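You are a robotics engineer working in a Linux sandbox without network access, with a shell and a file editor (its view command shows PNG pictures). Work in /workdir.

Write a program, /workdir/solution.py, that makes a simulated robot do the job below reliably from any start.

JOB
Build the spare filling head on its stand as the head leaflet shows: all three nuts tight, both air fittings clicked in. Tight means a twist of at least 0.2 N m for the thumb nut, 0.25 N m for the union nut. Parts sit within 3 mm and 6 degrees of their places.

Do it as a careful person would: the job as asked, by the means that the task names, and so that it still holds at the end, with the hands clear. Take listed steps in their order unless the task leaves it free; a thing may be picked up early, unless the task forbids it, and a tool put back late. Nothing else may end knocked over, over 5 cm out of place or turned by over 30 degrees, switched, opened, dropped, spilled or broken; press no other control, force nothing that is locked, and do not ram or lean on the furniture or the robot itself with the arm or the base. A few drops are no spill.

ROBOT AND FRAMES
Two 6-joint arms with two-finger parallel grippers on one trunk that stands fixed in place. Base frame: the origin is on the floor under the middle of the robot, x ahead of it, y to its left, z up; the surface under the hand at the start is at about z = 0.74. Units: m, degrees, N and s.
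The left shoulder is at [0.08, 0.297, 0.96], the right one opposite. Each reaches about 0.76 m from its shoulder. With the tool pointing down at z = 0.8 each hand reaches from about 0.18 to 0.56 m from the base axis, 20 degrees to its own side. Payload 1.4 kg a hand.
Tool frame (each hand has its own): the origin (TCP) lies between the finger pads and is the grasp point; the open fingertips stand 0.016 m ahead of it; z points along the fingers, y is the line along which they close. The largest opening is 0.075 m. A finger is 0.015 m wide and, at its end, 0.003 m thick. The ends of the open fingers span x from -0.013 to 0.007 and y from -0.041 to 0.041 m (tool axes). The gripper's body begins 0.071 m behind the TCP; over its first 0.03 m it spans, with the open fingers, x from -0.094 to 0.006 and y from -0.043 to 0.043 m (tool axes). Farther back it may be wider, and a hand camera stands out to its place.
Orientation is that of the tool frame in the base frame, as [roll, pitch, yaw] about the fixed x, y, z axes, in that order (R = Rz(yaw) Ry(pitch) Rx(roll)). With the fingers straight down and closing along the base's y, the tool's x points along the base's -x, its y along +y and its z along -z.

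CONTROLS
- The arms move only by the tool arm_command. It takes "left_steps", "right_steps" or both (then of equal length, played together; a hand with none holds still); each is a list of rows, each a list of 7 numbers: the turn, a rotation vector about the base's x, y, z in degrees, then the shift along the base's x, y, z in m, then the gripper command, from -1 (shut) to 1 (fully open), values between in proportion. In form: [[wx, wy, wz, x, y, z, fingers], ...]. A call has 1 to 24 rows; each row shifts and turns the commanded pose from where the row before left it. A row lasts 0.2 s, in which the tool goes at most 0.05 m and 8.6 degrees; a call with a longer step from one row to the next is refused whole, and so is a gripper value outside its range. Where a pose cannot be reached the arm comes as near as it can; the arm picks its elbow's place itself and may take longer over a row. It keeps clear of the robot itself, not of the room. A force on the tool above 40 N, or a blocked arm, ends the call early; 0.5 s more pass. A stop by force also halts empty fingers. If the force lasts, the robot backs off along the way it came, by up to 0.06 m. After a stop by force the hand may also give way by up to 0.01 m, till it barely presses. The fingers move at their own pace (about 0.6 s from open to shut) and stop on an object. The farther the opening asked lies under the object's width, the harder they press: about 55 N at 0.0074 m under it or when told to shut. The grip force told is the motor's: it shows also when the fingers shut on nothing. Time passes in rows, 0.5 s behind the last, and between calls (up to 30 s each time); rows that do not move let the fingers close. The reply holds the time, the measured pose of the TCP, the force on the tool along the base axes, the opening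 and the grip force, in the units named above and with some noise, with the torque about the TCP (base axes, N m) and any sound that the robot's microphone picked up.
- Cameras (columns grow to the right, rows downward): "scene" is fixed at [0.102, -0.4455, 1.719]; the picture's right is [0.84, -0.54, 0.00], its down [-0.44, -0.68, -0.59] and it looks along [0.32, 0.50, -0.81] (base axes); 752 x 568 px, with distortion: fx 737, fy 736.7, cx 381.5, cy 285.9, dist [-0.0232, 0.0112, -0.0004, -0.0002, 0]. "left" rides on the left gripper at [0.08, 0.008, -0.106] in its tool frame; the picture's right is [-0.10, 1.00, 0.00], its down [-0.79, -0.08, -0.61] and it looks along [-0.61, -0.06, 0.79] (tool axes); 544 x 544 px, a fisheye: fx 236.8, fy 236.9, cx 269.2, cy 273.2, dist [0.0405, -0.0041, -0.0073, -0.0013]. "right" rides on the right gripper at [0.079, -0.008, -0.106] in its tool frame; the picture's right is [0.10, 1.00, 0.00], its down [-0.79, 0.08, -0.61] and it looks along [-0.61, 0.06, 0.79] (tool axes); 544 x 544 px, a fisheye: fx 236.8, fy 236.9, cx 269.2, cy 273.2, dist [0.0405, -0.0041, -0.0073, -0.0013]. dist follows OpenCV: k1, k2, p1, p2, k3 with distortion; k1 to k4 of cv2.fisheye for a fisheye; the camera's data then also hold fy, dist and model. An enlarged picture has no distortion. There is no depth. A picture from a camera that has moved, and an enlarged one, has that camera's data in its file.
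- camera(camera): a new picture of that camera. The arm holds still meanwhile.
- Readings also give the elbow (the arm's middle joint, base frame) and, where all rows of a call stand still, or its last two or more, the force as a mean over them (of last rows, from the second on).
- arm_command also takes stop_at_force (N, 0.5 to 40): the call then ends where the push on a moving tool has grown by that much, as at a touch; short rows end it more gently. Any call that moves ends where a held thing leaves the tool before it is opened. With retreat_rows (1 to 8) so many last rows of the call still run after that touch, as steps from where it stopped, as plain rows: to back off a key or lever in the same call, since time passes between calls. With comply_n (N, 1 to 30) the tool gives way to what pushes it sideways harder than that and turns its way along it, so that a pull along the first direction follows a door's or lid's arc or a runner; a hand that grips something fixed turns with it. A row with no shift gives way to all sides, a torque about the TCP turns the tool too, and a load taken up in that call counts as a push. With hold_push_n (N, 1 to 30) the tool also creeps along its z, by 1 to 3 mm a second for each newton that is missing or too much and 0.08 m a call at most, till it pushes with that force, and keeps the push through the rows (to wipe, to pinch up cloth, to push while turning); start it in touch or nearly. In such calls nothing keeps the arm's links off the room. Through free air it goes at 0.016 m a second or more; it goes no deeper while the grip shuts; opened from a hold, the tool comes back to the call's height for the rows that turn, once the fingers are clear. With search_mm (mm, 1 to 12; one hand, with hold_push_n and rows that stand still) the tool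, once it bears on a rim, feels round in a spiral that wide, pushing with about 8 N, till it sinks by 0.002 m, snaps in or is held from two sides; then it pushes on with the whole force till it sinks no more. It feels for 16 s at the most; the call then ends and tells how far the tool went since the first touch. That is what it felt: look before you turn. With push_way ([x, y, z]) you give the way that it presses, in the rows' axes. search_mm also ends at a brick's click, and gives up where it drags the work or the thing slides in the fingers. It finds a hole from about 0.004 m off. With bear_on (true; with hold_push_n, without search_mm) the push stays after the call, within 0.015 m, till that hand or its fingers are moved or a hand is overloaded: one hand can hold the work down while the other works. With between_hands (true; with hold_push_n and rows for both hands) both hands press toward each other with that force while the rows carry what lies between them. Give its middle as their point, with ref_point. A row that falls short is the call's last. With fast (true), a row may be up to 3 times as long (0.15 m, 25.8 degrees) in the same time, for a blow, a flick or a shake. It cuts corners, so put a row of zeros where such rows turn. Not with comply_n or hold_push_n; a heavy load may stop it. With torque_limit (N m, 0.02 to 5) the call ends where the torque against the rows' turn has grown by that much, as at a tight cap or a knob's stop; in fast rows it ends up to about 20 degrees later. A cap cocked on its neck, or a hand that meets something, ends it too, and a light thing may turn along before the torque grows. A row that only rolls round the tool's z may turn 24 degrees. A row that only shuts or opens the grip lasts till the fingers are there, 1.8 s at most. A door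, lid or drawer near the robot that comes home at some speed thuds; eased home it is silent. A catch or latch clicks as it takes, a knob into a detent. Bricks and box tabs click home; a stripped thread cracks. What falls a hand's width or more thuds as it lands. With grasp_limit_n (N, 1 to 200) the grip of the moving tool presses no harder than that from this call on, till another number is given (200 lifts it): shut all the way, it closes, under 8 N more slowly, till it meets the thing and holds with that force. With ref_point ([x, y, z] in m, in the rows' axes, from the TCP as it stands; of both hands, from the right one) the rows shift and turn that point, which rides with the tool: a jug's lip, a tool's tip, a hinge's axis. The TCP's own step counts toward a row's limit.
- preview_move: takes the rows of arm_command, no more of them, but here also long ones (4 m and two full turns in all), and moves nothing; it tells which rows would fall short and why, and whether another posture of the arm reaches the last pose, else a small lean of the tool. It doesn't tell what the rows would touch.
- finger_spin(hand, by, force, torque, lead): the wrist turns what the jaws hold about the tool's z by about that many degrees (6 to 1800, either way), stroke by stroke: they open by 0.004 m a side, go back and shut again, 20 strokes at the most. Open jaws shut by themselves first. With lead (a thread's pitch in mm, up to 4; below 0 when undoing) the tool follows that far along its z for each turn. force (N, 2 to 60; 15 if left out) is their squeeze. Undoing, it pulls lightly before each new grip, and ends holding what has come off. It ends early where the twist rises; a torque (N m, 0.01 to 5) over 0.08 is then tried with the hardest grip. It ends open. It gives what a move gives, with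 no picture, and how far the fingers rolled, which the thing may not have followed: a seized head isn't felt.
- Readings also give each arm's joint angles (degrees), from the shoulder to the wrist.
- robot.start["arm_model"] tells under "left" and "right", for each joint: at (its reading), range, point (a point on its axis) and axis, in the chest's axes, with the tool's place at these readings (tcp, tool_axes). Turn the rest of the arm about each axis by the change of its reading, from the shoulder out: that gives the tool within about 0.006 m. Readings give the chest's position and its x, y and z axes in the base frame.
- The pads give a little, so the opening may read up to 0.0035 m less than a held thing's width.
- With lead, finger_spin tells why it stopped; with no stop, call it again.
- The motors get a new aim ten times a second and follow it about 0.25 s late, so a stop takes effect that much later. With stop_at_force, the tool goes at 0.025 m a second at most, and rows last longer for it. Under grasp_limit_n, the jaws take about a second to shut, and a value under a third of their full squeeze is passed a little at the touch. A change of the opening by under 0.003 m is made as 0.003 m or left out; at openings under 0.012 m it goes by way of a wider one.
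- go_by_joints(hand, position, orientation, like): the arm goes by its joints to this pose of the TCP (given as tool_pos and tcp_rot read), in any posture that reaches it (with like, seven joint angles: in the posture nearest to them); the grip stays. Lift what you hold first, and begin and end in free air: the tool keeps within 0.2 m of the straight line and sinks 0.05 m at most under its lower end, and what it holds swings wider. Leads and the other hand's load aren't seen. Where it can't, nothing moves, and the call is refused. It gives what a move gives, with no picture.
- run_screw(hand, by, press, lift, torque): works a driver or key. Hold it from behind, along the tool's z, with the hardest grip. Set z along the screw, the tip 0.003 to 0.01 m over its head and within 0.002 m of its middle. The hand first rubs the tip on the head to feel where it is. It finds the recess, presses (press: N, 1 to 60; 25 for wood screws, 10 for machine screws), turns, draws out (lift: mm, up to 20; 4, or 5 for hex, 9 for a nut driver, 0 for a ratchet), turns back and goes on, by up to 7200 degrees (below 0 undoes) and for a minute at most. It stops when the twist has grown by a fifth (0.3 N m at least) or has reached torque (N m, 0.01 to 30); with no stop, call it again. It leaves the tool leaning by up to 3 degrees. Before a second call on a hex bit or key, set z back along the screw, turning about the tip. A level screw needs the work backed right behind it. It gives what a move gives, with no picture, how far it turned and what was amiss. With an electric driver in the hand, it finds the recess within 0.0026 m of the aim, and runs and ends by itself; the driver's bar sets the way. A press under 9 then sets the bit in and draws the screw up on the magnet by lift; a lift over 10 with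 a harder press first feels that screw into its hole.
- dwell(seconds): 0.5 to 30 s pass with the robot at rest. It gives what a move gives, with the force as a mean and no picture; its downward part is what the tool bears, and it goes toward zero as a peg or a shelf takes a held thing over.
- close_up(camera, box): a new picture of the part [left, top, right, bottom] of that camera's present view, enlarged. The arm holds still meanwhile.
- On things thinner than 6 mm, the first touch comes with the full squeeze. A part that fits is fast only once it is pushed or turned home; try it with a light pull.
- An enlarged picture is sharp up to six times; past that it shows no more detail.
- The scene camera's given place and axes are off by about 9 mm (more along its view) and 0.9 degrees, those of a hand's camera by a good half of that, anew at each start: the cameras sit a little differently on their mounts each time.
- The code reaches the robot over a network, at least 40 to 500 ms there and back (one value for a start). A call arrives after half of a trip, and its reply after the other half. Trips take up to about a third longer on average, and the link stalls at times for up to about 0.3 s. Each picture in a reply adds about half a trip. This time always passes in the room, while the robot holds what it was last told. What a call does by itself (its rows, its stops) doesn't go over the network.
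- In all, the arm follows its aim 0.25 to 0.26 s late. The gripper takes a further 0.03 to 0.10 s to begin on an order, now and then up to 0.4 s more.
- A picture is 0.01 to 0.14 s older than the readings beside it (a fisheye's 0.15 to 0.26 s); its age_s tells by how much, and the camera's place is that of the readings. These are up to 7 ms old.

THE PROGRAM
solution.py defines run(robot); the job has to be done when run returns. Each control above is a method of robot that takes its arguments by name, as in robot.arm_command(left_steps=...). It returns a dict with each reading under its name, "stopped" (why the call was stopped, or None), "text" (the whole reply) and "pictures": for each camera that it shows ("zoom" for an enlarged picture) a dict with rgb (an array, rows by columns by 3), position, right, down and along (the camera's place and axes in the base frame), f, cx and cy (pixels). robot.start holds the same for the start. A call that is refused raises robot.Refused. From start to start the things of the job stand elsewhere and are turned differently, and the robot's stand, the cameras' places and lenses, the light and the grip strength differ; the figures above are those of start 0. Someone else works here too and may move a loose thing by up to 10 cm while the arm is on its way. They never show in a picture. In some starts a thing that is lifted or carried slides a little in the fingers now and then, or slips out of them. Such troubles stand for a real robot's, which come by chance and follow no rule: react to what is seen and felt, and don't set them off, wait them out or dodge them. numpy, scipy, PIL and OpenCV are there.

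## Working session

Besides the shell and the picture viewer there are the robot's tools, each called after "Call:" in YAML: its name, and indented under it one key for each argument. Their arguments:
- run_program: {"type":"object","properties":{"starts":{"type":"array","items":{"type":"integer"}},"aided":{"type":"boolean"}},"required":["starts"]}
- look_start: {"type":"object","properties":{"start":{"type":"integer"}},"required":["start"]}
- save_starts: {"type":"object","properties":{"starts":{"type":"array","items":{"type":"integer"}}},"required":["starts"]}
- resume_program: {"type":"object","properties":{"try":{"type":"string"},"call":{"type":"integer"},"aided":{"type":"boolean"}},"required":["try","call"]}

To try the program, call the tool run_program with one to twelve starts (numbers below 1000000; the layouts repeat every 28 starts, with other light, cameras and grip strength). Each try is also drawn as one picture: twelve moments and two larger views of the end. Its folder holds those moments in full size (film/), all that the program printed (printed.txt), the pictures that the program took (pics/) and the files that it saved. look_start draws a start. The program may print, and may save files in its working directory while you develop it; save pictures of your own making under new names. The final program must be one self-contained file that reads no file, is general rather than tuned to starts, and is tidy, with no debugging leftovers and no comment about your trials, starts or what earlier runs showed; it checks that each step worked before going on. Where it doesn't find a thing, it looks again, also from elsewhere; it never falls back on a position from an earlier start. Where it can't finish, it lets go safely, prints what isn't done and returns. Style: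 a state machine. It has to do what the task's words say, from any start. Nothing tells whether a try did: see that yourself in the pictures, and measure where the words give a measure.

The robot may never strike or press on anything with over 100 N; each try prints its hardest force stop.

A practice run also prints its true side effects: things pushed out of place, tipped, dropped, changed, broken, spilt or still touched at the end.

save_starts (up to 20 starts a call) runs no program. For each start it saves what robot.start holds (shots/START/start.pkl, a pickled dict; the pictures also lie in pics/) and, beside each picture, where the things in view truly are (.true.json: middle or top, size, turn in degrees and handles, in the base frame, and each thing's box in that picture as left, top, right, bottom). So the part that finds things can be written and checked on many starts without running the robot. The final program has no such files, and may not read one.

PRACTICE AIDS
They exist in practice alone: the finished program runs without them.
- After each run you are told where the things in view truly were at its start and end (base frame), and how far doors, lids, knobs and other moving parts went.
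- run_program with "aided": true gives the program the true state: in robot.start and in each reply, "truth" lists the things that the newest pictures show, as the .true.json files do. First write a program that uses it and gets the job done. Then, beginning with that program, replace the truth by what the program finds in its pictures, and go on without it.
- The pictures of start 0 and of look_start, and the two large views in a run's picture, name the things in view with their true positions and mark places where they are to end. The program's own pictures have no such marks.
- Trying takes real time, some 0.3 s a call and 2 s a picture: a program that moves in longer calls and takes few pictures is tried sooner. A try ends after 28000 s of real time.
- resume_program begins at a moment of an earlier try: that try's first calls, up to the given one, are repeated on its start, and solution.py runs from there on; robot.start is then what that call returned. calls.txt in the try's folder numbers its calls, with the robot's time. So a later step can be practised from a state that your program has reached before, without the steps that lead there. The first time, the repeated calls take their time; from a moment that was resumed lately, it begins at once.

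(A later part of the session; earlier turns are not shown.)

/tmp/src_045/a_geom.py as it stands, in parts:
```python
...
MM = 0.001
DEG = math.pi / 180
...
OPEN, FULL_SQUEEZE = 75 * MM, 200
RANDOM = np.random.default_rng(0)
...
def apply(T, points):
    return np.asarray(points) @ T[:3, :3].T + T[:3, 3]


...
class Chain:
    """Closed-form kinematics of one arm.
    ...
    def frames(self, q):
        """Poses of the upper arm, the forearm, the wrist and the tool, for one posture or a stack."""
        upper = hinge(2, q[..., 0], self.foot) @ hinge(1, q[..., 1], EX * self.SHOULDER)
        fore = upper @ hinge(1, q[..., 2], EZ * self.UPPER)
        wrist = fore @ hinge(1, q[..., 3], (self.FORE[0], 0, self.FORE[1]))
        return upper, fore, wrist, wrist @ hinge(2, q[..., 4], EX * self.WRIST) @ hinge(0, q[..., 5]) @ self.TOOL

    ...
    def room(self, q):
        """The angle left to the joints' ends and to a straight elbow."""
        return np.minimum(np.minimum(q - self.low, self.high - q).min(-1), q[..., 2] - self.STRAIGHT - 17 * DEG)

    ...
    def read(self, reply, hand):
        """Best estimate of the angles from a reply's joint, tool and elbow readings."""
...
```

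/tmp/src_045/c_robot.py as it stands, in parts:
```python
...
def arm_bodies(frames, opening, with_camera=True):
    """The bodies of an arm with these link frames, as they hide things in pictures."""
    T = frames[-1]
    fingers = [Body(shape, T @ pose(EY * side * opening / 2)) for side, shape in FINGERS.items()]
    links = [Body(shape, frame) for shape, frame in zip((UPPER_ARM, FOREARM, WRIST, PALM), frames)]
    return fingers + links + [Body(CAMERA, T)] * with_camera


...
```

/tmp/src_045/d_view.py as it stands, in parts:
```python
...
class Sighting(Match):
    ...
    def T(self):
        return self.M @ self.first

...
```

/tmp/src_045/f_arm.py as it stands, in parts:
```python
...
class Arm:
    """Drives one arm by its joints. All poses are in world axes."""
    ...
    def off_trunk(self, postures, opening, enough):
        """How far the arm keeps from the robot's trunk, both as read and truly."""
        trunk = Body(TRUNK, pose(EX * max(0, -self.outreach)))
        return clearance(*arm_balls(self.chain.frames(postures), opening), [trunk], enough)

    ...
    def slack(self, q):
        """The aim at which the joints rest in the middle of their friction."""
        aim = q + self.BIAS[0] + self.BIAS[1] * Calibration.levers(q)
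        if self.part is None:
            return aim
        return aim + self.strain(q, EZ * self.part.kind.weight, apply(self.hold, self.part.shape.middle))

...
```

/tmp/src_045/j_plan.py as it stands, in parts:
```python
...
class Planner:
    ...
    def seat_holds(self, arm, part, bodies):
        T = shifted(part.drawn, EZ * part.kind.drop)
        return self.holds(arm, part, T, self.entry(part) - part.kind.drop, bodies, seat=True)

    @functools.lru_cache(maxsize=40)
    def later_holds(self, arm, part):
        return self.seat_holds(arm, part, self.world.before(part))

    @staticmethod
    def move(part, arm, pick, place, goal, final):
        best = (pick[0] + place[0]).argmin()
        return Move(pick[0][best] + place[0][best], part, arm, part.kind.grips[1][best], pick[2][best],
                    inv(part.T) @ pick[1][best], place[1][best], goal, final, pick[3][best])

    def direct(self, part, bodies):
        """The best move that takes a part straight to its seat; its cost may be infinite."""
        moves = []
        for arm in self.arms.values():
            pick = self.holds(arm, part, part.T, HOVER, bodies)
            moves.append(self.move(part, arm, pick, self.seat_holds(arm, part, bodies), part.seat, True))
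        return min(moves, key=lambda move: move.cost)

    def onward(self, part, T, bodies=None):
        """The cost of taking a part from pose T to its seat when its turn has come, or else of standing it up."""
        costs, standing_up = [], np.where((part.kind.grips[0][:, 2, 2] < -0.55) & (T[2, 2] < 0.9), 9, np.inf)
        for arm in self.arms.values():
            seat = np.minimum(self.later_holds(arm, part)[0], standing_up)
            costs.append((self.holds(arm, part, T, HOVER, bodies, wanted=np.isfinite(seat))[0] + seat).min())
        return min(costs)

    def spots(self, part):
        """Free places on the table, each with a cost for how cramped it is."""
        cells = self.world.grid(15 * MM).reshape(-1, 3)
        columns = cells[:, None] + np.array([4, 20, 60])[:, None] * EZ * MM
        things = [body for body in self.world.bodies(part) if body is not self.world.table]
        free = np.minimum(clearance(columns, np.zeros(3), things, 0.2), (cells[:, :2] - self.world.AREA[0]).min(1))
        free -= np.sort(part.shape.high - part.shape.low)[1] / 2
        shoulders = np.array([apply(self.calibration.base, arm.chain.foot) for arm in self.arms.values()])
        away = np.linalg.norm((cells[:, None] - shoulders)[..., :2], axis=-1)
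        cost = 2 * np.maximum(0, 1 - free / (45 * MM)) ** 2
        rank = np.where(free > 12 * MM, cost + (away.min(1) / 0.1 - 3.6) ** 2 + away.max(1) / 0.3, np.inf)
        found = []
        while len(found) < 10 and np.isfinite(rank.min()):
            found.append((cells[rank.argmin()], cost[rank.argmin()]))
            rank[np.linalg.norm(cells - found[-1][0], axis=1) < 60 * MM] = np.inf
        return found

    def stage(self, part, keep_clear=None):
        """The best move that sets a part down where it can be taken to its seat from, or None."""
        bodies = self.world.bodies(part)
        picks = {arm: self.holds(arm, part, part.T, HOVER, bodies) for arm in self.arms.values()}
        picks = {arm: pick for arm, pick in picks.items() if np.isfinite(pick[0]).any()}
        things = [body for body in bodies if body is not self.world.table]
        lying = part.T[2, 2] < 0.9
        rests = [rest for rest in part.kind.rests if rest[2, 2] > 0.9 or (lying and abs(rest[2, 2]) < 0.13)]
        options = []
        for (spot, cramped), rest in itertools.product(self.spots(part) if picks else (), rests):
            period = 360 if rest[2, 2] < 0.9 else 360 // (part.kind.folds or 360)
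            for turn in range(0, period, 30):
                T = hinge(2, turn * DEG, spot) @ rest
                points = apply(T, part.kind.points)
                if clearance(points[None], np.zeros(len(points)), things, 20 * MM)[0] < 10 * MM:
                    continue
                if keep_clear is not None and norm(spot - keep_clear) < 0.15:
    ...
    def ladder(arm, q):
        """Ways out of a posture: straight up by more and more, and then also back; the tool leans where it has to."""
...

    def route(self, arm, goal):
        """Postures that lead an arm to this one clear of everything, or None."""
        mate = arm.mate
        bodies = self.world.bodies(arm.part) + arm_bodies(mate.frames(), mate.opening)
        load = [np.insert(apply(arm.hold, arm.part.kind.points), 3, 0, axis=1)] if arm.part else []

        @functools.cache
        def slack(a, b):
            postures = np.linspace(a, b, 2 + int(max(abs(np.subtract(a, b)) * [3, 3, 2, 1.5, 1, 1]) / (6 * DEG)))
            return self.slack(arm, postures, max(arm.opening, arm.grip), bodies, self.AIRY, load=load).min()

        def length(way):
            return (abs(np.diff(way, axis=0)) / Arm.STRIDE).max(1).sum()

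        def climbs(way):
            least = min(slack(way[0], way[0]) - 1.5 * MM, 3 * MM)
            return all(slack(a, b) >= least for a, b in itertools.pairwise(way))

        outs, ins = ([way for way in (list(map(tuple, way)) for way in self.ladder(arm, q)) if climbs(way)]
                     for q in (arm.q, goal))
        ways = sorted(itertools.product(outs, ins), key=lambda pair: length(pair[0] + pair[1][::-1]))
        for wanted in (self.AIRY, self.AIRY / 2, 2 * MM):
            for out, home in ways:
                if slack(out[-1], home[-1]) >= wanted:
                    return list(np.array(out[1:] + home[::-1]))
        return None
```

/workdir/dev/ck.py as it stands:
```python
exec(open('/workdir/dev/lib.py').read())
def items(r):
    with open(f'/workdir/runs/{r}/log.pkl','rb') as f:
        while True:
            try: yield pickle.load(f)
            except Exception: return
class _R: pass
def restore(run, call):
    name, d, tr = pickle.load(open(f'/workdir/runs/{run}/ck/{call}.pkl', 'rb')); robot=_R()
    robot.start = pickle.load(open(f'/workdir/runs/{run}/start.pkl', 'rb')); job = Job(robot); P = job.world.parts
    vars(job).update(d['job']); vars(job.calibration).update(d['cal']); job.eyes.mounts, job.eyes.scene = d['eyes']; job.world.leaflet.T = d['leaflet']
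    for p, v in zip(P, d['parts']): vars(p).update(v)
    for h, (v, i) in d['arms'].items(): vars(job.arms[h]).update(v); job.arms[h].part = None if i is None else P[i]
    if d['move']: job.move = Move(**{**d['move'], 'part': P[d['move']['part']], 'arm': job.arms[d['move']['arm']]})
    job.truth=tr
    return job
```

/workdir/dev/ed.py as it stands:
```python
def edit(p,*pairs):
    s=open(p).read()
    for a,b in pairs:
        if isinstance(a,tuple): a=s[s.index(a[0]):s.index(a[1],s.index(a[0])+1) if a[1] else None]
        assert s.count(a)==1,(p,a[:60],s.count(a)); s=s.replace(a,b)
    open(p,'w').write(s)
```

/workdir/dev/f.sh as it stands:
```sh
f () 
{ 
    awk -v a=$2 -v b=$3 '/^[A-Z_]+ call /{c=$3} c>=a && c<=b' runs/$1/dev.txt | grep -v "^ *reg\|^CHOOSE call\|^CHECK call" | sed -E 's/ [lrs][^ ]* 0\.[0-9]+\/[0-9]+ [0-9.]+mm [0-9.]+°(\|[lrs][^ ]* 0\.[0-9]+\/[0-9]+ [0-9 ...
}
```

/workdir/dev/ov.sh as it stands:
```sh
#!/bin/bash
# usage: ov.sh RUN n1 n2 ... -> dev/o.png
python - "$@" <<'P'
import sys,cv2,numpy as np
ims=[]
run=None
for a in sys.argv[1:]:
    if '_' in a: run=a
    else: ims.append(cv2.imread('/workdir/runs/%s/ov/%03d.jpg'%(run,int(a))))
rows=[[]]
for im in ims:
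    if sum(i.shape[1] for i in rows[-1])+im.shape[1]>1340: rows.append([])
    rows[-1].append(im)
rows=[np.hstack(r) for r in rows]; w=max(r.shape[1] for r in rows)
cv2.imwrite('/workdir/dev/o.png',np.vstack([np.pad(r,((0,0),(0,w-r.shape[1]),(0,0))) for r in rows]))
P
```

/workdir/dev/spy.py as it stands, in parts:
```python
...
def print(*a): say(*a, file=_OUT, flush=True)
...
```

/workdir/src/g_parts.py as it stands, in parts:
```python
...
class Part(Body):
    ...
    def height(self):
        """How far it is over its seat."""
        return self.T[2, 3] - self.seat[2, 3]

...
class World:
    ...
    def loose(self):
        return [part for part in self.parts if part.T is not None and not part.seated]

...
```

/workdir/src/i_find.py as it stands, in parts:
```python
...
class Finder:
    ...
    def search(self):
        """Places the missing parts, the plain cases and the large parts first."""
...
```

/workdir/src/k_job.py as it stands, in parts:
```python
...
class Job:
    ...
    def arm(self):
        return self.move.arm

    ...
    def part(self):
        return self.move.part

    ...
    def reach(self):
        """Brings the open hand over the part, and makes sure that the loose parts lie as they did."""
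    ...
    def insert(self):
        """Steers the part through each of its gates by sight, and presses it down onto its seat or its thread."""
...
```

```bash
cd /workdir; . dev/f.sh; f 046_start64 1465 1531 260 | head -50; cat > /tmp/t64.py <<'E'
exec(open('/workdir/dev/ck.py').read())
job=restore('046_start64',1529); P=job.planner
for h,a in job.arms.items():
    print(h,a.q/DEG,a.T[:3,3]/MM,a.T[:3,2],a.opening,a.grip)
    bodies=job.world.bodies(a.part)+arm_bodies(a.mate.frames(),a.mate.opening)
    print(' slack0',P.slack(a,a.q[None],max(a.opening,a.grip),bodies,P.AIRY)/MM, a.off_trunk(a.q[None],OPEN,0.1)/MM)
    for way in P.ladder(a,a.q):
        w=np.array(way); out=[]
        for x,y in itertools.pairwise(w):
            ps=np.linspace(x,y,6); out.append(P.slack(a,ps,max(a.opening,a.grip),bodies,P.AIRY).min()/MM)
        print('  ',np.array(out), a.frames(w[-1])[-1][:3,3]/MM, w[-1]/DEG)
    print(' route',P.route(a,a.park) is not None)
print([(p.kind.name,(p.middle/MM).round()) for p in job.world.loose()])
E
python /tmp/t64.py
```

```text
RELEASE call 1495 t 2713.0 cpu 322
   fingers [0.04] 42.4 0.0
  checked #116 cap gripper sup 0.48 0.66/1125 off [-0.97  0.77  0.3 ] [ 0.78  0.91 -0.  ] 
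REACH call 1501 t 2717.5 cpu 328 black air fitting right stage [  28. -195.    7.] cost 9.9 tilt 49
  eye_on #117 True sup 0.77 1.03/278 [-3.51 -0.15  2.41] [ 0.21  0.1  -1.69] 
GRASP call 1507 t 2735.9 cpu 328
   settle right True [ 2.1   0.87 -3.23] -> [ 1.12  0.49 -0.55] [-0.17 -0.28 -0.01] 5.8s
  eye_on #118 True sup 0.77 1.00/278 [0.58 0.71 0.15] [ 0.1   0.05 -0.01] 
   settle right True [ 1.7   1.19 -0.39] -> [0.21 0.11 0.  ] [ 0.33 -0.21 -0.37] 6.4s
   fingers [  0 200] 22.4 59.0
CARRY call 1522 t 2756.7 cpu 329
SET_DOWN call 1524 t 2763.8 cpu 329
  eye_on #119 False sup 0.27 0.34/185 [-3.26  4.09 -0.09] [-0.23 -0.11 -3.78] 
   press [1.5] [] F [-2.5, -4.5, 9.3] off [ 165.03 -230.66 -102.22] [-89.77   7.34  -0.  ] 
RELEASE call 1526 t 2768.1 cpu 329
   fingers [0.03] 33.2 0.0
REACH call 1529 t 2773.1 cpu 331 black air fitting left final cost 2.7 tilt 70
REACH: no free way for the left arm
RECOVER call 1529 t 2773.1 cpu 331
SURVEY call 1530 t 2776.6 cpu 331
SURVEY: no free way for the right arm
RECOVER call 1530 t 2776.6 cpu 331
SURVEY call 1530 t 2776.6 cpu 331
SURVEY: no free way for the right arm
RECOVER call 1530 t 2776.6 cpu 331
SURVEY call 1530 t 2776.6 cpu 331
SURVEY: no free way for the right arm
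RECOVER call 1530 t 2776.6 cpu 331
SURVEY call 1530 t 2776.6 cpu 331
SURVEY: no free way for the right arm
RECOVER call 1530 t 2776.6 cpu 331
SURVEY call 1530 t 2776.6 cpu 331
SURVEY: no free way for the right arm
RECOVER call 1530 t 2776.6 cpu 331
SURVEY call 1530 t 2776.6 cpu 331
SURVEY: no free way for the right arm
RECOVER call 1530 t 2776.6 cpu 331
SURVEY call 1530 t 2776.6 cpu 331
SURVEY: no free way for the right arm
RECOVER call 1530 t 2776.6 cpu 331
SURVEY call 1530 t 2776.6 cpu 331
SURVEY: no free way for the right arm
RECOVER call 1530 t 2776.6 cpu 331
SURVEY call 1530 t 2776.6 cpu 331
SURVEY: no free way for the right arm
RECOVER call 1530 t 2776.6 cpu 331
SURVEY call 1530 t 2776.6 cpu 331
SURVEY: no free way for the right arm
RECOVER call 1530 t 2776.6 cpu 331
SURVEY call 1530 t 2776.6 cpu 331
left [ 87.6  -40.18  34.8   74.9   -0.19   0.23] [-284.96 -422.44  254.25] [-0.25  0.02 -0.97] 0.0424 0.030600000000000002
 slack0 [18.] [65.1]
   [] [-284.96 -422.44  254.25] [ 87.6  -40.18  34.8   74.9   -0.19   0.23]
   [18.] [-284.96 -422.44  279.25] [ 87.6  -38.07  28.11  79.48  -0.19   0.23]
   [18. 18.] [-284.96 -422.44  279.25] [ 87.6  -38.07  28.11  79.48  -0.19   0.23]
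   [18. 18.] [-281.68 -422.66  307.8 ] [ 89.8  -51.69  26.9   76.33  -1.9    1.86]
   [18. 18. 18.] [-281.68 -422.66  307.8 ] [ 89.8  -51.69  26.9   76.33  -1.9    1.86]
   [18. 18. 18.] [-279.81 -422.8   346.3 ] [102.08 -56.57  21.15  76.08 -11.18  10.2 ]
   [18. 18. 18. 18.] [-279.81 -422.8   346.3 ] [102.08 -56.57  21.15  76.08 -11.18  10.2 ]
 route True
right [ 51.63  21.99  57.9  -37.21  -7.78   8.48] [ 133.01 -217.46   47.1 ] [-0.5   0.59 -0.64] 0.0332 0.0334
 slack0 [8.25] [8.25]
   [] [ 133.01 -217.46   47.1 ] [ 51.63  21.99  57.9  -37.21  -7.78   8.48]
   [-4.11] [ 133.02 -202.47   72.07] [ 49.29  16.93  54.79 -29.28  -5.98   6.97]
   [ -4.11 -24.7 ] [ 191.18 -253.26   72.08] [ 49.47   3.88  72.59 -33.85  -6.12   7.08]
   [-4.11  1.74] [ 133.02 -202.47  102.07] [ 49.29  10.18  52.87 -20.64  -5.98   6.97]
   [ -4.11   1.74 -23.62] [ 187.96 -265.45  105.27] [51.61  4.99 42.88 22.13 -6.72  9.27]
   [-4.11  1.74 -4.51] [ 131.73 -216.34  143.74] [51.33  5.95 37.33 11.4  -7.17  8.66]
   [-4.11  1.74 -4.51 12.07] [ 189.89 -267.14  143.75] [ 52.16 -11.23  53.5   12.67  -7.69   9.33]
   [-4.11  1.74 -4.51 12.07] [ 133.02 -217.47  187.07] [51.63 -5.24 44.67  3.17 -7.78  8.48]
   [-4.11  1.74 -4.51 12.07 18.  ] [ 191.18 -268.26  187.08] [ 52.71 -24.73  58.35   9.26  -8.61   9.19]
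   [-4.11  1.74 -4.51 12.07 18.  ] [ 133.02 -217.47  237.07] [51.63 -9.09 35.93 15.75 -7.78  8.48]
   [-4.11  1.74 -4.51 12.07 18.   18.  ] [ 191.18 -268.26  237.07] [ 52.71 -27.71  48.22  22.35  -8.61   9.19]
   [-4.11  1.74 -4.51 12.07 18.   18.  ] [ 133.02 -217.47  292.07] [ 51.63 -10.35  24.37  28.57  -7.78   8.48]
   [-4.11  1.74 -4.51 12.07 18.   18.   18.  ] [ 191.18 -268.26  292.07] [ 52.71 -27.6   35.65  34.81  -8.61   9.19]
   [-4.11  1.74 -4.51 12.07 18.   18.   18.  ] [ 133.02 -217.47  347.08] [51.63 -8.94 10.62 40.91 -7.78  8.48]
   [-4.11  1.74 -4.51 12.07 18.   18.   18.   18.  ] [ 191.18 -268.26  347.07] [ 52.71 -24.93  21.47  46.33  -8.61   9.19]
 route False
[('black air fitting', array([ 130., -215.,    7.])), ('blue air fitting', array([ 370., -112.,    8.]))]
```

```bash
cd /workdir; cat > /tmp/slips.py <<'E'
exec(open('/workdir/dev/ck.py').read())
import re
for d in sorted(glob.glob('/workdir/runs/03[28]_*')+glob.glob('/workdir/runs/04[456]_*')):
    L=open(d+'/dev.txt').read().split('\n'); run=d.split('/')[-1]
    for i,l in enumerate(L):
        if l.startswith('   !!') and 'left the tool' in l:
            prev=[x for x in L[:i] if re.match(r'[A-Z_]+ call',x)][-1]; reach=[x for x in L[:i] if x.startswith('REACH call')][-1]
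            nxt=[x for x in L[i:] if x.startswith('RECOVER call')][0]; c=int(nxt.split()[2])
            fing=[x for x in L[:i] if x.startswith('   fingers')][-1]
            try:
                job=restore(run,c); p=job.move.part; pos=(p.middle/MM).round(); org=(job.move.origin[:3,3]/MM).round()
            except Exception as e: pos=org=None
            fnd=[x for x in L[i:] if x.startswith('  found')][:1]
            key=reach.split('cpu')[1].split(None,1)[1]
            nm=re.match(r'[a-z ]+?(?= left| right)',key)[0].split()[-1]
            print(run,prev.split(' cpu')[0],re.search(r'!! \d+',l)[0],re.search(r'row \d+',l)[0],'t',nxt.split()[4],key[:50],fing[18:],'from',org,'at',pos,'->',re.findall(nm+r' \d+ (\[[-\d, ]+\])',fnd[0]) if fnd else '', 'thud' in l)
E
python /tmp/slips.py
```

```text
032_start36 SCREW call 565 t 858.1 !! 583 row 1 t 910.4 thumb nut left final cost 2.3 tilt 20 48.0 0.0 from None at None -> [] False
038_start46 GRASP call 205 t 376.6 !! 220 row 8 t 402.9 thumb nut right stage [330. -37.   0.] cost 0.8 ti 0] 25.0 50.9 from [117.  62.  -0.] at [116.  64.  37.] -> ['[199, -108, 17]', '[-329, -204, 10]', '[112, 60, 11]'] False
038_start46 GRASP call 578 t 1157.5 !! 592 row 7 t 1183.5 thumb nut right final cost 5.9T tilt 30 0] 25.0 51.2 from [112.  61.  -1.] at [112.  63.  33.] -> ['[199, -108, 17]', '[113, 65, 10]'] False
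038_start46 GRASP call 894 t 1841.4 !! 900 row 8 t 1855.4 valve stem left final cost 0.1 tilt 30 0] 8.8 51.4 from [-324.  147.   -2.] at [-324.  150.   74.] -> ['[-270, 136, 14]'] False
044_start22 CARRY call 492 t 746.5 !! 493 row 6 t 750.9 buffer right final cost 8.1 tilt 55  18.5 11.8 from [135.  33.  20.] at [140. -42.  99.] -> ['[153, 27, 11]'] False
044_start22 CARRY call 647 t 959.2 !! 651 row 13 t 975.1 drip dish right final cost 0.9 tilt 30 0] 2.0 57.5 from [357. 177.  -1.] at [35.  2. 33.] -> [] False
044_start22 GRASP call 1315 t 2140.6 !! 1321 row 8 t 2150.6 air cylinder right final cost 0.0 tilt 20 0] 38.9 57.2 from [313.  67.  -1.] at [314.  71.  52.] -> ['[299, 62, 24]'] False
044_start22 GRASP call 1586 t 2575.0 !! 1592 row 6 t 2585.8 cap gripper left final cost 1.1 tilt 20 0] 31.5 57.1 from [-374. -200.   -0.] at [-375. -198.   68.] -> ['[-374, -200, 40]'] False
044_start22 GRASP call 1916 t 3100.5 !! 1927 row 8 t 3115.3 blue air fitting left stage [-104.  -90.    8.] co 0] 13.8 57.0 from [  74. -187.   11.] at [  73. -203.   36.] -> ['[73, -214, 8]'] False
044_start24 GRASP call 194 t 350.7 !! 203 row 7 t 367.0 valve stem left stage [-135. -142.    0.] cost 0.6 0] 8.8 52.6 from [-391.  -48.   -1.] at [-392.  -45.   79.] -> ['[-391, -48, 49]'] False
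044_start24 CARRY call 309 t 574.7 !! 310 row 8 t 579.1 thumb nut left stage [ -75. -127.    0.] cost 0.3  0] 24.8 52.1 from [-93. -86.   1.] at [ -75. -126.   36.] -> ['[310, 78, 17]', '[361, -110, 10]', '[-55, -157, 10]'] False
045_start56 GRASP call 310 t 550.8 !! 317 row 7 t 565.8 carrier plate left final cost 1.5 tilt 30 0] 59.5 54.0 from [  32. -202.    1.] at [  37. -193.   43.] -> ['[31, -201, 8]'] False
045_start56 INSERT call 1334 t 2587.3 !! 1386 row 2 t 2686.3 blue air fitting right final cost 2.2 tilt 55 0] 13.9 55.1 from [ 129. -137.    8.] at [ 37.  -4. 191.] -> ['[-302, 84, 9]'] True
046_start61 CARRY call 1247 t 2303.9 !! 1251 row 8 t 2321.8 blue air fitting left stage [ 193. -210.    8.] co 0] 23.4 58.3 from [-311.  114.    5.] at [  -0. -202.  117.] -> [] True
046_start62 CARRY call 1186 t 2264.8 !! 1187 row 8 t 2270.0 blue air fitting right final cost 3.4 tilt 50 0] 13.8 49.9 from [-45. -96.   8.] at [ -39. -101.  123.] -> ['[-9, -117, 8]'] True
046_start63 CARRY call 236 t 410.6 !! 238 row 14 t 420.6 black air fitting right stage [315. -82.   0.] cos 0] 22.6 54.5 from [-83.  20.  15.] at [239. -67.  35.] -> ['[-235, -44, 15]', '[213, -84, 7]'] False
046_start63 GRASP call 800 t 1586.8 !! 808 row 7 t 1603.5 valve stem left final cost 0.3 tilt 30 0] 9.0 53.7 from [-356. -177.    1.] at [-357. -174.   80.] -> ['[-357, -173, 49]'] False
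046_start64 CARRY call 721 t 1359.0 !! 724 row 6 t 1371.2 valve body right final cost 0.5 tilt 40 0] 48.2 59.3 from [302.  34.  -1.] at [300.  52. 198.] -> ['[345, -75, 27]'] False
046_start67 CARRY call 1291 t 2408.2 !! 1292 row 6 t 2412.8 black air fitting left final cost 2.8 tilt 70 0] 11.9 53.9 from [  63. -213.    8.] at [  42. -172.   66.] -> ['[226, -106, 15]', '[-6, -147, 7]'] False
```

```bash
cd /workdir; . dev/f.sh; f 046_start65 1030 1070 330 | grep -v "^   fingers"; echo; f 046_start66 735 835 200; echo; f 046_start67 186 205 200
```

```text
CARRY call 1036 t 1917.1 cpu 197
INSERT call 1038 t 1924.7 cpu 197
  measure #104 sup 0.62 0.80/211 moved [ 1.55 -0.26 -0.64] [-1.23 -2.79 -0.03] off [ 2.03 -0.51 16.4 ] [-0.68 -1.67  0.  ] 
   settle left True [-1.61  1.3  -2.48] -> [ 0.29 -0.22  0.36] [-0.01  0.07  0.03] 6.5s
  measure #105 sup 0.59 0.78/232 moved [-0.45 -0.14  0.24] [ 2.16  0.41 -0.  ] off [-0.43  1.44 13.81] [2.18 0.34 0.  ] 
   settle left True [ 0.87 -0.64  0.1 ] -> [0.01 0.02 0.49] [ 0.21  0.2  -0.24] 3.4s
  measure #106 sup 0.66 0.83/252 moved [-0.09  0.1  -0.  ] [-0.2   0.46 -0.  ] off [ 0.21  0.83 13.43] [-0.4   0.26  0.  ] 
   press [1] [0.] F [-2.8, 1.3, 4.2] off [-0.72 -0.53  6.86] [-1.11  0.62  0.  ] 
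   press [2] [0.] F [-1.6, 1.0, 7.8] off [3.14 2.57 6.49] [ 1.01 -0.7   0.  ] 
   press [5] [0.6] F [-3.4, 1.0, 10.4] off [0.56 2.81 5.27] [ 0.74 -0.7   0.  ] 
   press [8] [1.6] F [-2.8, 2.0, 9.7] off [ 3.14 -1.83 -2.39] [0.05 0.67 0.  ] 
CLICK call 1056 t 1958.1 cpu 200
   press [12] [0.5] F [-3.1, 0.9, 16.1] off [ 1.62 -2.77 -5.01] [0.01 0.69 0.  ] 
  measure #107 sup 0.65 0.77/148 moved [0.25 0.77 0.47] [-1.62  3.09  0.09] off [1.62 2.41 1.23] [-0.52  3.25 -0.  ] 
   press [19] [0.5] F [-2.6, 0.9, 21.4] off [ -1.58  -6.05 -13.42] [-2.59  4.18 -0.  ] 
  measure #108 sup 0.66 0.77/147 moved [-0.43  0.27  0.51] [ 0.11  0.44 -0.01] off [1.46 2.52 1.24] [-0.32  3.55 -0.  ] 
   !! 1065 {'stopped': 'stopped in row 18 (left hand): the arm was blocked; the commanded pose is now the measured one', 'heard': 'snap'}
RELEASE call 1068 t 1978.7 cpu 202

GRASP call 738 t 1403.7 cpu 118
   settle left True [-0.42 -0.07  0.71] -> [-0.42 -0.07  0.71] [ 0.19 -0.2   0.2 ] 0.0s
  eye_on blind
   settle left True [-0.42 -0.07  0.71] -> [-0.42 -0.07  0.71] [ 0.19 -0.2   0.2 ] 0.0s
   fingers [  0 200] 9.0 51.1
CARRY call 742 t 1412.4 cpu 118
INSERT call 743 t 1416.6 cpu 119
  measure #58 sup 0.56 0.73/208 moved [ 3.33 -0.55 -1.07] [-1.65  0.6  -0.  ] off [ 8.6  -0.97 96.57] [-0.97 -0.24  0.  ] 
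   settle left False [ 0.14 -0.48  2.94] -> [-0.16  0.63  0.88] [ 0.32 -0.01  0.46] 11.3s
  measure #59 sup 0.59 0.72/190 moved [-2.23  1.1  -0.38] [ 0.92 -0.44  0.01] off [-1.49  1.38 28.73] [ 0.59 -0.43 -0.  ] 
   settle left True [ 2.27 -0.27  1.17] -> [-0.39 -0.21 -0.04] [ 0.12  0.22 -0.13] 7.0s
  measure #60 sup 0.60 0.67/197 moved [-0.35  0.12  0.15] [-0.02  0.09 -0.  ] off [ 0.64  1.04 30.09] [-0.15 -0.12  0.  ] 
   press [1] [0.] F [-4.0, 2.1, -1.3] off [-1.84 -3.74 10.71] [-1.85  1.13 -0.  ] 
   press [2] [0.] F [5.2, -4.1, 2.6] off [-0.99  0.14 -0.04] [-0.03  0.3   0.  ] 
RELEASE call 767 t 1453.7 cpu 121
   fingers [0.02] 20.8 0.2
CHECK: the valve stem is 21.0 mm and 1 degrees off
  checked #61 valve stem sup 0.56 0.69/128 off [ 0.68  0.02 20.98] [-0.34 -1.29 -0.  ] 
REACH call 772 t 1457.8 cpu 125 valve stem right final cost 0.2 tilt 35
  eye_on #62 True sup 0.53 0.64/119 [ 3.06 -5.06  4.04] [0.47 0.04 0.12] 
GRASP call 778 t 1475.5 cpu 126
   settle right True [-0.75 -0.1   4.78] -> [ 0.55 -0.25  0.94] [ 0.85 -0.03 -0.2 ] 4.6s
  eye_on #63 True sup 0.57 0.65/112 [ 0.13  0.81 -1.09] [-0.36  0.66 -0.  ] 
   settle right True [ 1.2   0.84 -0.14] -> [ 0.33  0.53 -0.29] [0.2  1.06 0.36] 1.7s
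   fingers [  0 200] 0.0 39.7
GRASP: the fingers are 0 mm apart on the valve stem
RECOVER call 787 t 1488.6 cpu 127
   fingers [0.02] 21.1 0.0
SEEK call 791 t 1503.4 cpu 127
  checked #64 valve stem sup 0.56 0.61/178 off [-0.06  1.    0.46] [ 0.29 -0.22 -0.  ] 
REACH call 798 t 1518.0 cpu 132 valve gasket right final cost 1.5 tilt 30
  eye_on #65 True sup 0.59 0.89/439 [-0.05  1.27  0.98] [ 0.38 -0.08  0.02] 
GRASP call 802 t 1527.7 cpu 133
   settle right True [-0.64 -0.08 -0.76] -> [-0.64 -0.08 -0.76] [-0.14  0.13 -0.3 ] 0.0s
  eye_on #66 True sup 0.56 0.71/396 [-1.07  0.59 -0.03] [-0.27  0.25  0.  ] 
   settle right True [-1.68  0.54 -0.66] -> [-0.68  0.29 -0.94] [-0.36 -0.28  0.05] 1.6s
   fingers [  0 200] 2.6 52.3
CARRY call 808 t 1538.8 cpu 133
INSERT call 810 t 1545.8 cpu 134
  measure #67 sup 0.54 0.82/742 moved [ 2.47 -0.32 -0.33] [0.23 1.07 0.08] off [ 4.56 -0.12 21.97] [-0.03  1.03  0.  ] 
   settle right True [-4.95  0.71 -5.03] -> [-0.11 -0.11  0.18] [ 0.65 -0.46 -0.14] 6.4s
  measure #68 sup 0.49 0.76/727 moved [-1.05 -1.12  0.07] [-0.06 -0.09  0.01] off [-1.34 -0.43 16.85] [-0.71  0.38 -0.  ] 
   settle right True [0.91 1.05 0.1 ] -> [-0.17 -0.26 -0.28] [ 0.45 -0.19  0.13] 4.5s
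  measure #69 sup 0.48 0.76/717 moved [-0.55 -0.23  0.04] [ 0.08  0.03 -0.  ] off [-0.81  0.66 17.26] [-0.37  0.22  0.  ] 
   press [1] [0.] F [-0.6, -0.6, 2.1] off [-0.08 -0.57 10.69] [-0.95 -0.29 -0.  ] 
RELEASE call 827 t 1564.6 cpu 138
   fingers [0.01] 14.4 0.1
  checked #70 valve gasket sup 0.66 0.95/567 off [-0.42  0.31 -0.24] [-0.19 -0.22 -0.  ] 
REACH call 833 t 1569.2 cpu 142 valve spring right final cost 0.7 tilt 30
REACH: the valve spring has been moved

REACH call 187 t 307.2 cpu 53 black air fitting left stage [  29. -112.    7.] cost 15.7T tilt 19
  eye_on #15 True sup 0.73 1.02/145 [-0.66  0.28  0.39] [ 0.21 -0.02  0.13] 
GRASP call 191 t 320.2 cpu 54
   settle left True [ 1.02  1.62 -5.06] -> [-0.79 -0.09 -1.5 ] [-0.14  0.04  0.24] 3.9s
   settle left False [ -0.79  -0.09 -13.5 ] -> [ 0.99 -2.21 -9.07] [-0.26  0.03 -0.14] 11.7s
   settle left False [ -0.89  -5.64 -17.3 ] -> [  2.21  -2.88 -18.73] [-0.34  0.56 -0.3 ] 15.1s
GRASP: the fingers do not get to the black air fitting
```

```bash
cd /workdir; . dev/f.sh; grep -m2 "found" runs/046_start67/dev.txt | cut -c1-800; f 046_start67 205 330 160 | grep "^REACH\|settle\|:" | head -30; dev/ov.sh 046_start67 15 16 17
```

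```text
  found 9 plate 83 [6, -189, 8] | dish 96 [415, 131, 9] | cylinder 75 [325, 78, 24] | gasket 94 [289, -160, 10] | eye 72 [-368, -177, 23] | nut 97 [172, -144, 10] | nut 84 [385, -195, 10] | buffer 93 [85, -107, 6] | buffer 86 [-232, -203, 6] | body 50 [447, -110, 39] | liner 88 [54, 91, 20][0.42, 0.91, 0.0] | stem 58 [-165, -183, 49] | gripper 54 [-97, -100, 40] | nut 58 [275, -15, 17] | spring 55 [165, -52, 13] | fitting 68 [-63, -9, 16][0.94, -0.35, -0.02] | fitting 59 [-178, -39, 7][-0.09, -1.0, -0.02] MISSING []
  found 9 plate 85 [4, -189, 8] | dish 94 [416, 131, 9] | cylinder 76 [326, 78, 24] | gasket 79 [289, -160, 10] | eye 73 [-368, -177, 23] | nut 97 [172, -144, 10] | nut 86 [385, -195, 10] | body 56 [448, -109, 39] | liner 85 [210, -197, 20][0.86, 0.5, 0.0] | stem 59 [-165, -183, 49] | gripper 55 [-97, -100, 40] | nut 58 [275, -15, 17] | spring 57 [164, -52, 13] | fitting 66 [-63, -10, 16][0.95, -0.32, -0.02] | fitting 59 [-178, -39, 7][-0.09, -1.0, -0.02] MISSING []
REACH call 265 t 416.7 cpu 81 black air fitting left stage [112. -84.   7.] cost 17.9T tilt 21
   settle left True [-6.71  1.71 -5.44] -> [0.26 0.42 1.9 ] [ 0.11 -0.37 -0.03] 6.4s
   settle left True [  0.26   0.42 -10.1 ] -> [ 0.05  0.69 -1.49] [ 0.46 -0.54 -0.1 ] 6.7s
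   settle left False [-0.81 -1.49 -4.89] -> [-2.15 -1.55 -2.11] [-0.68 -0.06 -0.05] 9.3s
   settle left False [-1.28 -1.5  -1.29] -> [-1.59 -0.38 -1.26] [-0.57 -0.39  0.15] 9.9s
REACH call 305 t 498.1 cpu 91 blue air fitting left stage [ 225. -112.    0.] cost 5.8 tilt 55
   settle left False [-0.53 -0.6  -2.23] -> [-0.51  0.1  -2.11] [ 0.05  0.28 -0.01] 9.2s
   settle left False [ 1.27 -0.55 -2.77] -> [ 0.44 -1.48 -2.96] [-0.95 -0.58 -0.21] 9.7s
```

View /workdir/dev/o.png

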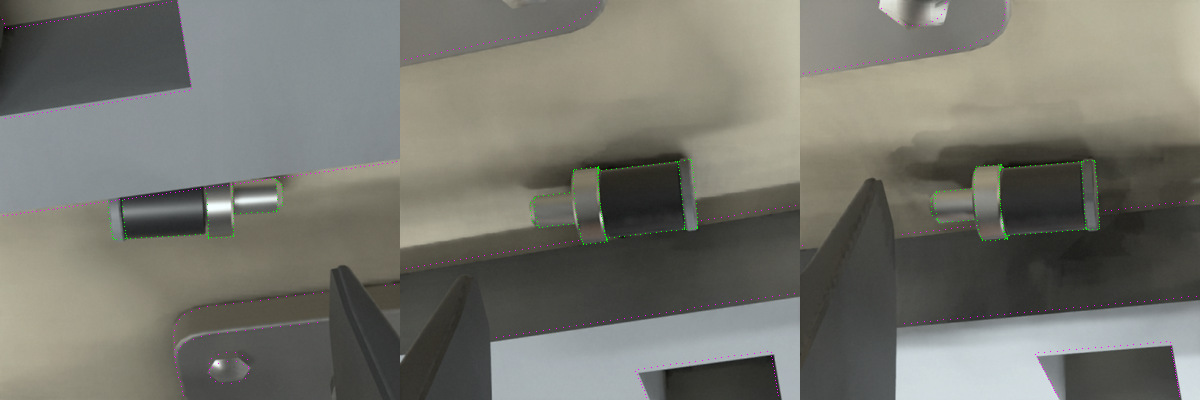

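```bash
cd /workdir; cat > /tmp/t64b.py <<'E'
exec(open('/workdir/dev/ck.py').read())
prev=[]
for it in items('046_start64'):
    if it[0]=='send':
        prev.append(it)
        if any('out of reach' in k for k in it[7]) or (it[1] in('relax','fingers') and abs(it[7]['t']-2370)<4):
            print(it[1],it[2],it[7]['t'],'q0',it[3]/DEG,'aim0',it[4]/DEG,'aims',it[5][-1]/DEG,'q',it[6]/DEG,it[9])
job=restore('046_start64',1332); a=job.arms['right']; print(a.chain.low/DEG,a.chain.high/DEG,Chain.STRAIGHT/DEG)
E
python /tmp/t64b.py; sed -n '1332,1336p' runs/046_start64/calls.txt; sed -n '/^class Chain/,$p' src/a_geom.py
```

```text
relax right 2368.3 q0 [ 38.1   44.52 -17.34  19.16   6.99  -5.71] aim0 [ 38.33  45.96 -16.42  17.73   6.49  -6.13] aims [ 38.1   43.53 -18.07  17.39   7.13  -5.71] q [ 38.06  44.45 -17.43  19.17   7.13  -5.59] {}
relax right 2369.3 q0 [ 38.06  44.45 -17.43  19.17   7.13  -5.59] aim0 [ 38.1   43.53 -18.07  17.39   7.13  -5.71] aims [ 38.06  43.46 -18.16  17.4    7.27  -5.6 ] q [ 38.01  44.46 -17.48  19.23   7.12  -5.58] {}
fingers right 2371.8 q0 [ 38.01  44.46 -17.48  19.23   7.12  -5.58] aim0 [ 38.06  43.46 -18.16  17.4    7.27  -5.6 ] aims [ 38.06  43.46 -18.16  17.4    7.27  -5.6 ] q [ 37.98  44.46 -17.43  19.29   7.1   -5.62] {'grasp_limit_n': 200}
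[-148.  -88.  -88.  -88.  -88. -118.] [173. 118.  85.  88.  88. 118.] -76.23921488820876
1332 2368.3 s arm_command
1333 2369.3 s arm_command
1334 2370.8 s arm_command
1335 2371.8 s go_by_joints
1336 2372.8 s go_by_joints
class Chain:
    """Closed-form kinematics of one arm.

    The angles are swivel, shoulder, elbow, wrist pitch, wrist yaw and roll,
    in radians; all are zero with the upper arm upright and the tool ahead.
    """
    SHOULDER, UPPER, FORE = 0.020, 0.264, (0.245, 0.060)
    WRIST, HAND, OFF_AXIS = 0.074, 0.1663, 0.044
    STRAIGHT = -math.atan2(*FORE)
    TOOL = pose((HAND, 0, -OFF_AXIS), [[0, 0, 1], [0, 1, 0], [-1, 0, 0]])
    MOTORS = [0, 1, 3, 4, 5, 6]
    MIDDLE = np.array([0, 0, 90, 0, 90, 0])

    def __init__(self, start, hand):
        model = start["arm_model"][hand]
        side = -1 if hand == "left" else 1
        self.sign = np.array([side, 1, 1, 1, -side, side])
        self.foot = np.array([*model["point"][0][:2], round(start["chest position"][2], 2)])
        ends = self.angles(np.array(model["range"]).T)
        self.low, self.high = ends.min(0), ends.max(0)

    def angles(self, reading):
        return (np.asarray(reading)[..., self.MOTORS] - self.MIDDLE) * self.sign * DEG

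    def frames(self, q):
        """Poses of the upper arm, the forearm, the wrist and the tool, for one posture or a stack."""
        upper = hinge(2, q[..., 0], self.foot) @ hinge(1, q[..., 1], EX * self.SHOULDER)
        fore = upper @ hinge(1, q[..., 2], EZ * self.UPPER)
        wrist = fore @ hinge(1, q[..., 3], (self.FORE[0], 0, self.FORE[1]))
        return upper, fore, wrist, wrist @ hinge(2, q[..., 4], EX * self.WRIST) @ hinge(0, q[..., 5]) @ self.TOOL

    def tool(self, q):
        return self.frames(q)[-1]

    def links(self, q):
        """Tool pose, a point on each joint's axis, and the axes."""
        upper, fore, wrist, T = self.frames(q)
        middle = apply(wrist, EX * self.WRIST)
        points = np.array([self.foot, upper[:3, 3], fore[:3, 3], wrist[:3, 3], middle, middle])
        return T, points, np.array([EZ, upper[:3, 1], upper[:3, 1], upper[:3, 1], wrist[:3, 2], T[:3, 2]])

    def jacobian(self, q):
        T, points, axes = self.links(q)
        return np.vstack([np.cross(axes, T[:3, 3] - points).T, axes.T])

    def room(self, q):
        """The angle left to the joints' ends and to a straight elbow."""
        return np.minimum(np.minimum(q - self.low, self.high - q).min(-1), q[..., 2] - self.STRAIGHT - 17 * DEG)

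    def solve(self, T):
        """Angles for one pose or a stack of poses; out of reach the elbow is all but straight."""
        T = np.asarray(T)
        x, y, z, p = (T[..., :3, i] for i in range(4))
        w = p - z * self.HAND - x * self.OFF_AXIS - self.foot
        swivel = np.arctan2(w[..., 1], w[..., 0])
        c, s = np.cos(swivel), np.sin(swivel)
        yaw = np.arcsin(np.clip(c * z[..., 1] - s * z[..., 0], -1, 1))
        slope = np.arctan2(-z[..., 2], c * z[..., 0] + s * z[..., 1])
        up = np.stack([c * np.sin(slope), s * np.sin(slope), np.cos(slope)], -1)
        roll = np.arctan2((y * up).sum(-1), -(x * up).sum(-1))
        out = np.hypot(w[..., 0], w[..., 1]) - self.SHOULDER - self.WRIST * np.cos(slope)
        rise = w[..., 2] + self.WRIST * np.sin(slope)
        fore = math.hypot(*self.FORE)
        cosine = (out ** 2 + rise ** 2 - self.UPPER ** 2 - fore ** 2) / (2 * self.UPPER * fore)
        bend = np.arccos(np.clip(cosine, -1, math.cos(16 * DEG)))
        shoulder = np.arctan2(out, rise) - np.arctan2(fore * np.sin(bend), self.UPPER + fore * np.cos(bend))
        elbow = self.STRAIGHT + bend
        return np.stack([swivel, shoulder, elbow, slope - shoulder - elbow, yaw, roll], -1)

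    def read(self, reply, hand):
        """Best estimate of the angles from a reply's joint, tool and elbow readings."""
        q = self.angles(reply[hand + "_joint angles"])
        R = Rotation.from_euler("xyz", reply[hand + "_tcp_rot"], degrees=True).as_matrix()
        T, points, axes = self.links(q)
        elbow = np.cross(axes, points[2] - points).T * [1, 1, 0, 0, 0, 0]
        A = np.vstack([self.jacobian(q), elbow, np.eye(6)])
        b = np.concatenate([*gap(T, pose(reply[hand + "_tool_pos"], R)),
                            reply[hand + "_elbow"] - points[2], np.zeros(6)])
        weight = 1 / np.repeat([0.1 * MM, 0.05 * DEG, 0.3 * MM, 0.04 * DEG], [3, 3, 3, 6])
        return q + np.linalg.lstsq(A * weight[:, None], b * weight, rcond=None)[0]
```

```bash
cd /workdir; python - <<'E'
exec(open('/workdir/dev/ed.py').read())
s=open('src/j_plan.py').read()
i=s.index("    def route(self, arm, goal):")
s=s[:i]+'''    @staticmethod
    def scramble(arm, q, slack):
        """Ways out of a posture under an overhang: each small step is the best of many for room and height."""
        way = [q]
        while len(way) < 16 and arm.frames(way[-1])[-1][2, 3] < 0.22:
            steps = RANDOM.normal(size=(70, 6)) * RANDOM.uniform(0.1, 0.4, (70, 1)) * Arm.STRIDE
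            tries = way[-1] + steps
            free = np.minimum(slack(tries), slack(tries - steps / 2) + 3 * MM)
            merit = arm.frames(tries)[-1][:, 2, 3] + 3 * free + 20 * np.minimum(free - 4 * MM, 0)
            way = way + [tries[(merit + np.minimum(arm.room(tries) - 4 * DEG, 0)).argmax()]]
            yield way

    def route(self, arm, goal):
        """Postures that lead an arm to this one clear of everything, or None."""
        mate = arm.mate
        bodies = self.world.bodies(arm.part) + arm_bodies(mate.frames(), mate.opening)
        load = [np.insert(apply(arm.hold, arm.part.kind.points), 3, 0, axis=1)] if arm.part else []

        def slack(postures):
            return self.slack(arm, postures, max(arm.opening, arm.grip), bodies, self.AIRY, load=load)

        @functools.cache
        def narrowest(a, b):
            count = 2 + int(max(abs(np.subtract(a, b)) * [3, 3, 2, 1.5, 1, 1]) / (6 * DEG))
            return slack(np.linspace(a, b, count)).min()

        def length(way):
            return (abs(np.diff(way, axis=0)) / Arm.STRIDE).max(1).sum()

        def climbing(ways):
            for way in (list(map(tuple, way)) for way in ways):
                least = min(narrowest(way[0], way[0]) - 1.5 * MM, 3 * MM)
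                if all(narrowest(a, b) >= least for a, b in itertools.pairwise(way)):
                    yield way

        def exits(q):
            ways = list(climbing(self.ladder(arm, q)))
            if arm.frames(np.array(ways[-1][-1]))[-1][2, 3] < 0.15:
                ways += climbing(self.scramble(arm, q, slack))
            return ways

        ways = sorted(itertools.product(exits(arm.q), exits(goal)), key=lambda pair: length(pair[0] + pair[1][::-1]))
        for wanted in (self.AIRY, self.AIRY / 2, 2 * MM):
            for out, home in ways:
                if narrowest(out[-1], home[-1]) >= wanted:
                    return list(np.array(out[1:] + home[::-1]))
        return None
'''
open('src/j_plan.py','w').write(s)
E
cat > /tmp/t64.py <<'E'
exec(open('/workdir/dev/ck.py').read())
job=restore('046_start64',1529); P=job.planner; a=job.arms['right']
bodies=job.world.bodies(a.part)+arm_bodies(a.mate.frames(),a.mate.opening)
for k in range(6):
    t=time.time(); w=P.route(a,a.park); print(w is not None,'%.1fs'%(time.time()-t))
    if w is not None:
        w=np.array([a.q,*w])
        print('  ',np.array([P.slack(a,np.linspace(x,y,20),a.grip,bodies,P.AIRY).min()/MM for x,y in itertools.pairwise(w)]).round(), (a.frames(w)[-1][:,:3,3]/MM).round().tolist())
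E
python /tmp/t64.py; cat dev/par.sh
```

```text
True 0.1s
   [ 3. 18.] [[133.0, -217.0, 47.0], [109.0, -182.0, 81.0], [555.0, -463.0, 266.0]]
True 0.1s
   [ 1. 18.] [[133.0, -217.0, 47.0], [101.0, -179.0, 98.0], [555.0, -463.0, 266.0]]
True 0.2s
   [ 8.  7. 18.] [[133.0, -217.0, 47.0], [114.0, -198.0, 67.0], [99.0, -174.0, 99.0], [555.0, -463.0, 266.0]]
False 0.1s
True 0.1s
   [ 4. 18.] [[133.0, -217.0, 47.0], [87.0, -164.0, 106.0], [555.0, -463.0, 266.0]]
True 0.1s
   [ 7. 10. 18.] [[133.0, -217.0, 47.0], [111.0, -199.0, 64.0], [91.0, -184.0, 94.0], [555.0, -463.0, 266.0]]
#!/bin/bash
# usage: par.sh script args...  (splits args over two processes)
export OMP_NUM_THREADS=1 OPENBLAS_NUM_THREADS=1
s=$1; shift; a=(); b=(); i=0; for x in "$@"; do if ((i++%2)); then b+=($x); else a+=($x); fi; done
python $s ${a[@]} > /tmp/pa.txt 2>&1 & python $s ${b[@]} > /tmp/pb.txt 2>&1; wait; cat /tmp/pa.txt /tmp/pb.txt
```

```bash
cd /workdir; python - <<'E'
exec(open('/workdir/dev/ed.py').read())
edit('src/j_plan.py',("len(way) < 16 and","len(way) < 30 and"),("RANDOM.normal(size=(70, 6)) * RANDOM.uniform(0.1, 0.4, (70, 1))","RANDOM.normal(size=(80, 6)) * RANDOM.uniform(0.04, 0.2, (80, 1))"),
("slack(tries - steps / 2) + 3 * MM)","slack(tries - steps / 2) + MM)"))
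E
sed -i 's/range(6)/range(12)/' /tmp/t64.py; python /tmp/t64.py | cut -c1-200; timeout 560 dev/par.sh dev/sim_plan.py 032_start45 044_start25 046_start64 046_start67 046_start61 045_start59
```

```text
True 0.2s
   [ 4.  8. 18.] [[133.0, -217.0, 47.0], [132.0, -192.0, 66.0], [121.0, -175.0, 81.0], [555.0, -463.0, 266.0]]
True 0.3s
   [ 8.  8. 10. 12. 18.] [[133.0, -217.0, 47.0], [115.0, -216.0, 56.0], [108.0, -213.0, 56.0], [113.0, -196.0, 55.0], [107.0, -182.0, 68.0], [555.0, -463.0, 266.0]]
True 0.2s
   [ 8.  4. 11. 18.] [[133.0, -217.0, 47.0], [121.0, -207.0, 57.0], [109.0, -196.0, 81.0], [95.0, -175.0, 105.0], [555.0, -463.0, 266.0]]
True 0.3s
   [ 8. 10.  9. 15. 18.] [[133.0, -217.0, 47.0], [133.0, -208.0, 49.0], [129.0, -205.0, 51.0], [117.0, -187.0, 68.0], [110.0, -170.0, 93.0], [555.0, -463.0, 266.0]]
True 0.3s
   [ 8.  9. 10. 12. 18.] [[133.0, -217.0, 47.0], [116.0, -218.0, 53.0], [106.0, -207.0, 62.0], [88.0, -199.0, 72.0], [85.0, -194.0, 86.0], [555.0, -463.0, 266.0]]
True 0.3s
   [ 8. 10.  9. 18.] [[133.0, -217.0, 47.0], [133.0, -212.0, 47.0], [128.0, -194.0, 58.0], [118.0, -181.0, 74.0], [555.0, -463.0, 266.0]]
True 0.3s
   [ 7.  7.  7. 10. 18.] [[133.0, -217.0, 47.0], [126.0, -210.0, 55.0], [127.0, -210.0, 54.0], [101.0, -204.0, 70.0], [85.0, -194.0, 100.0], [555.0, -463.0, 266.0]]
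True 0.3s
   [ 8.  7. 12. 18.] [[133.0, -217.0, 47.0], [139.0, -204.0, 45.0], [131.0, -184.0, 65.0], [117.0, -178.0, 81.0], [555.0, -463.0, 266.0]]
True 0.3s
   [ 8.  6.  7. 18.] [[133.0, -217.0, 47.0], [124.0, -208.0, 57.0], [101.0, -197.0, 71.0], [89.0, -186.0, 88.0], [555.0, -463.0, 266.0]]
True 0.3s
   [ 8.  2.  6. 14. 18.] [[133.0, -217.0, 47.0], [121.0, -215.0, 51.0], [108.0, -196.0, 75.0], [94.0, -193.0, 94.0], [75.0, -187.0, 115.0], [555.0, -463.0, 266.0]]
True 0.3s
   [ 8.  7.  5.  8. 18.] [[133.0, -217.0, 47.0], [123.0, -211.0, 53.0], [110.0, -204.0, 65.0], [109.0, -185.0, 78.0], [107.0, -172.0, 87.0], [555.0, -463.0, 266.0]]
True 0.3s
   [ 8. 11.  4.  9. 18.] [[133.0, -217.0, 47.0], [123.0, -213.0, 49.0], [129.0, -210.0, 52.0], [107.0, -200.0, 77.0], [89.0, -191.0, 91.0], [555.0, -463.0, 266.0]]
032_start45 ~buffer:l10/10(2.2) ~nut:r20/20(0.7) ~fitting:l29/29(4.9) fitting:l21/70(3.6)!0 83s
046_start64 ~liner:l20/20(0.3) ~fitting:l39/39(7.2) plate:l35/35(3.5)T nut:l40/40(2.2)H52 ~fitting:l49/49(9.1)T 55s
046_start61 ~fitting:l19/19(9.7) ~dish:r55/55(10.7) ~nut:r20/20(0.1) ~fitting:l31/31(7.3) 59s
044_start25 ~liner:l20/20(0.2) ~fitting:r49/49(9.2)T 76s
046_start67 ~liner:l40/40(2.7) ~fitting:l19/19(15.7)T ~fitting:l51/40(5.4) ~dish:r30/30(1.0) 70s
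045_start59 ~fitting:l9/9(4.2) ~fitting:l39/39(3.7) 115s
```

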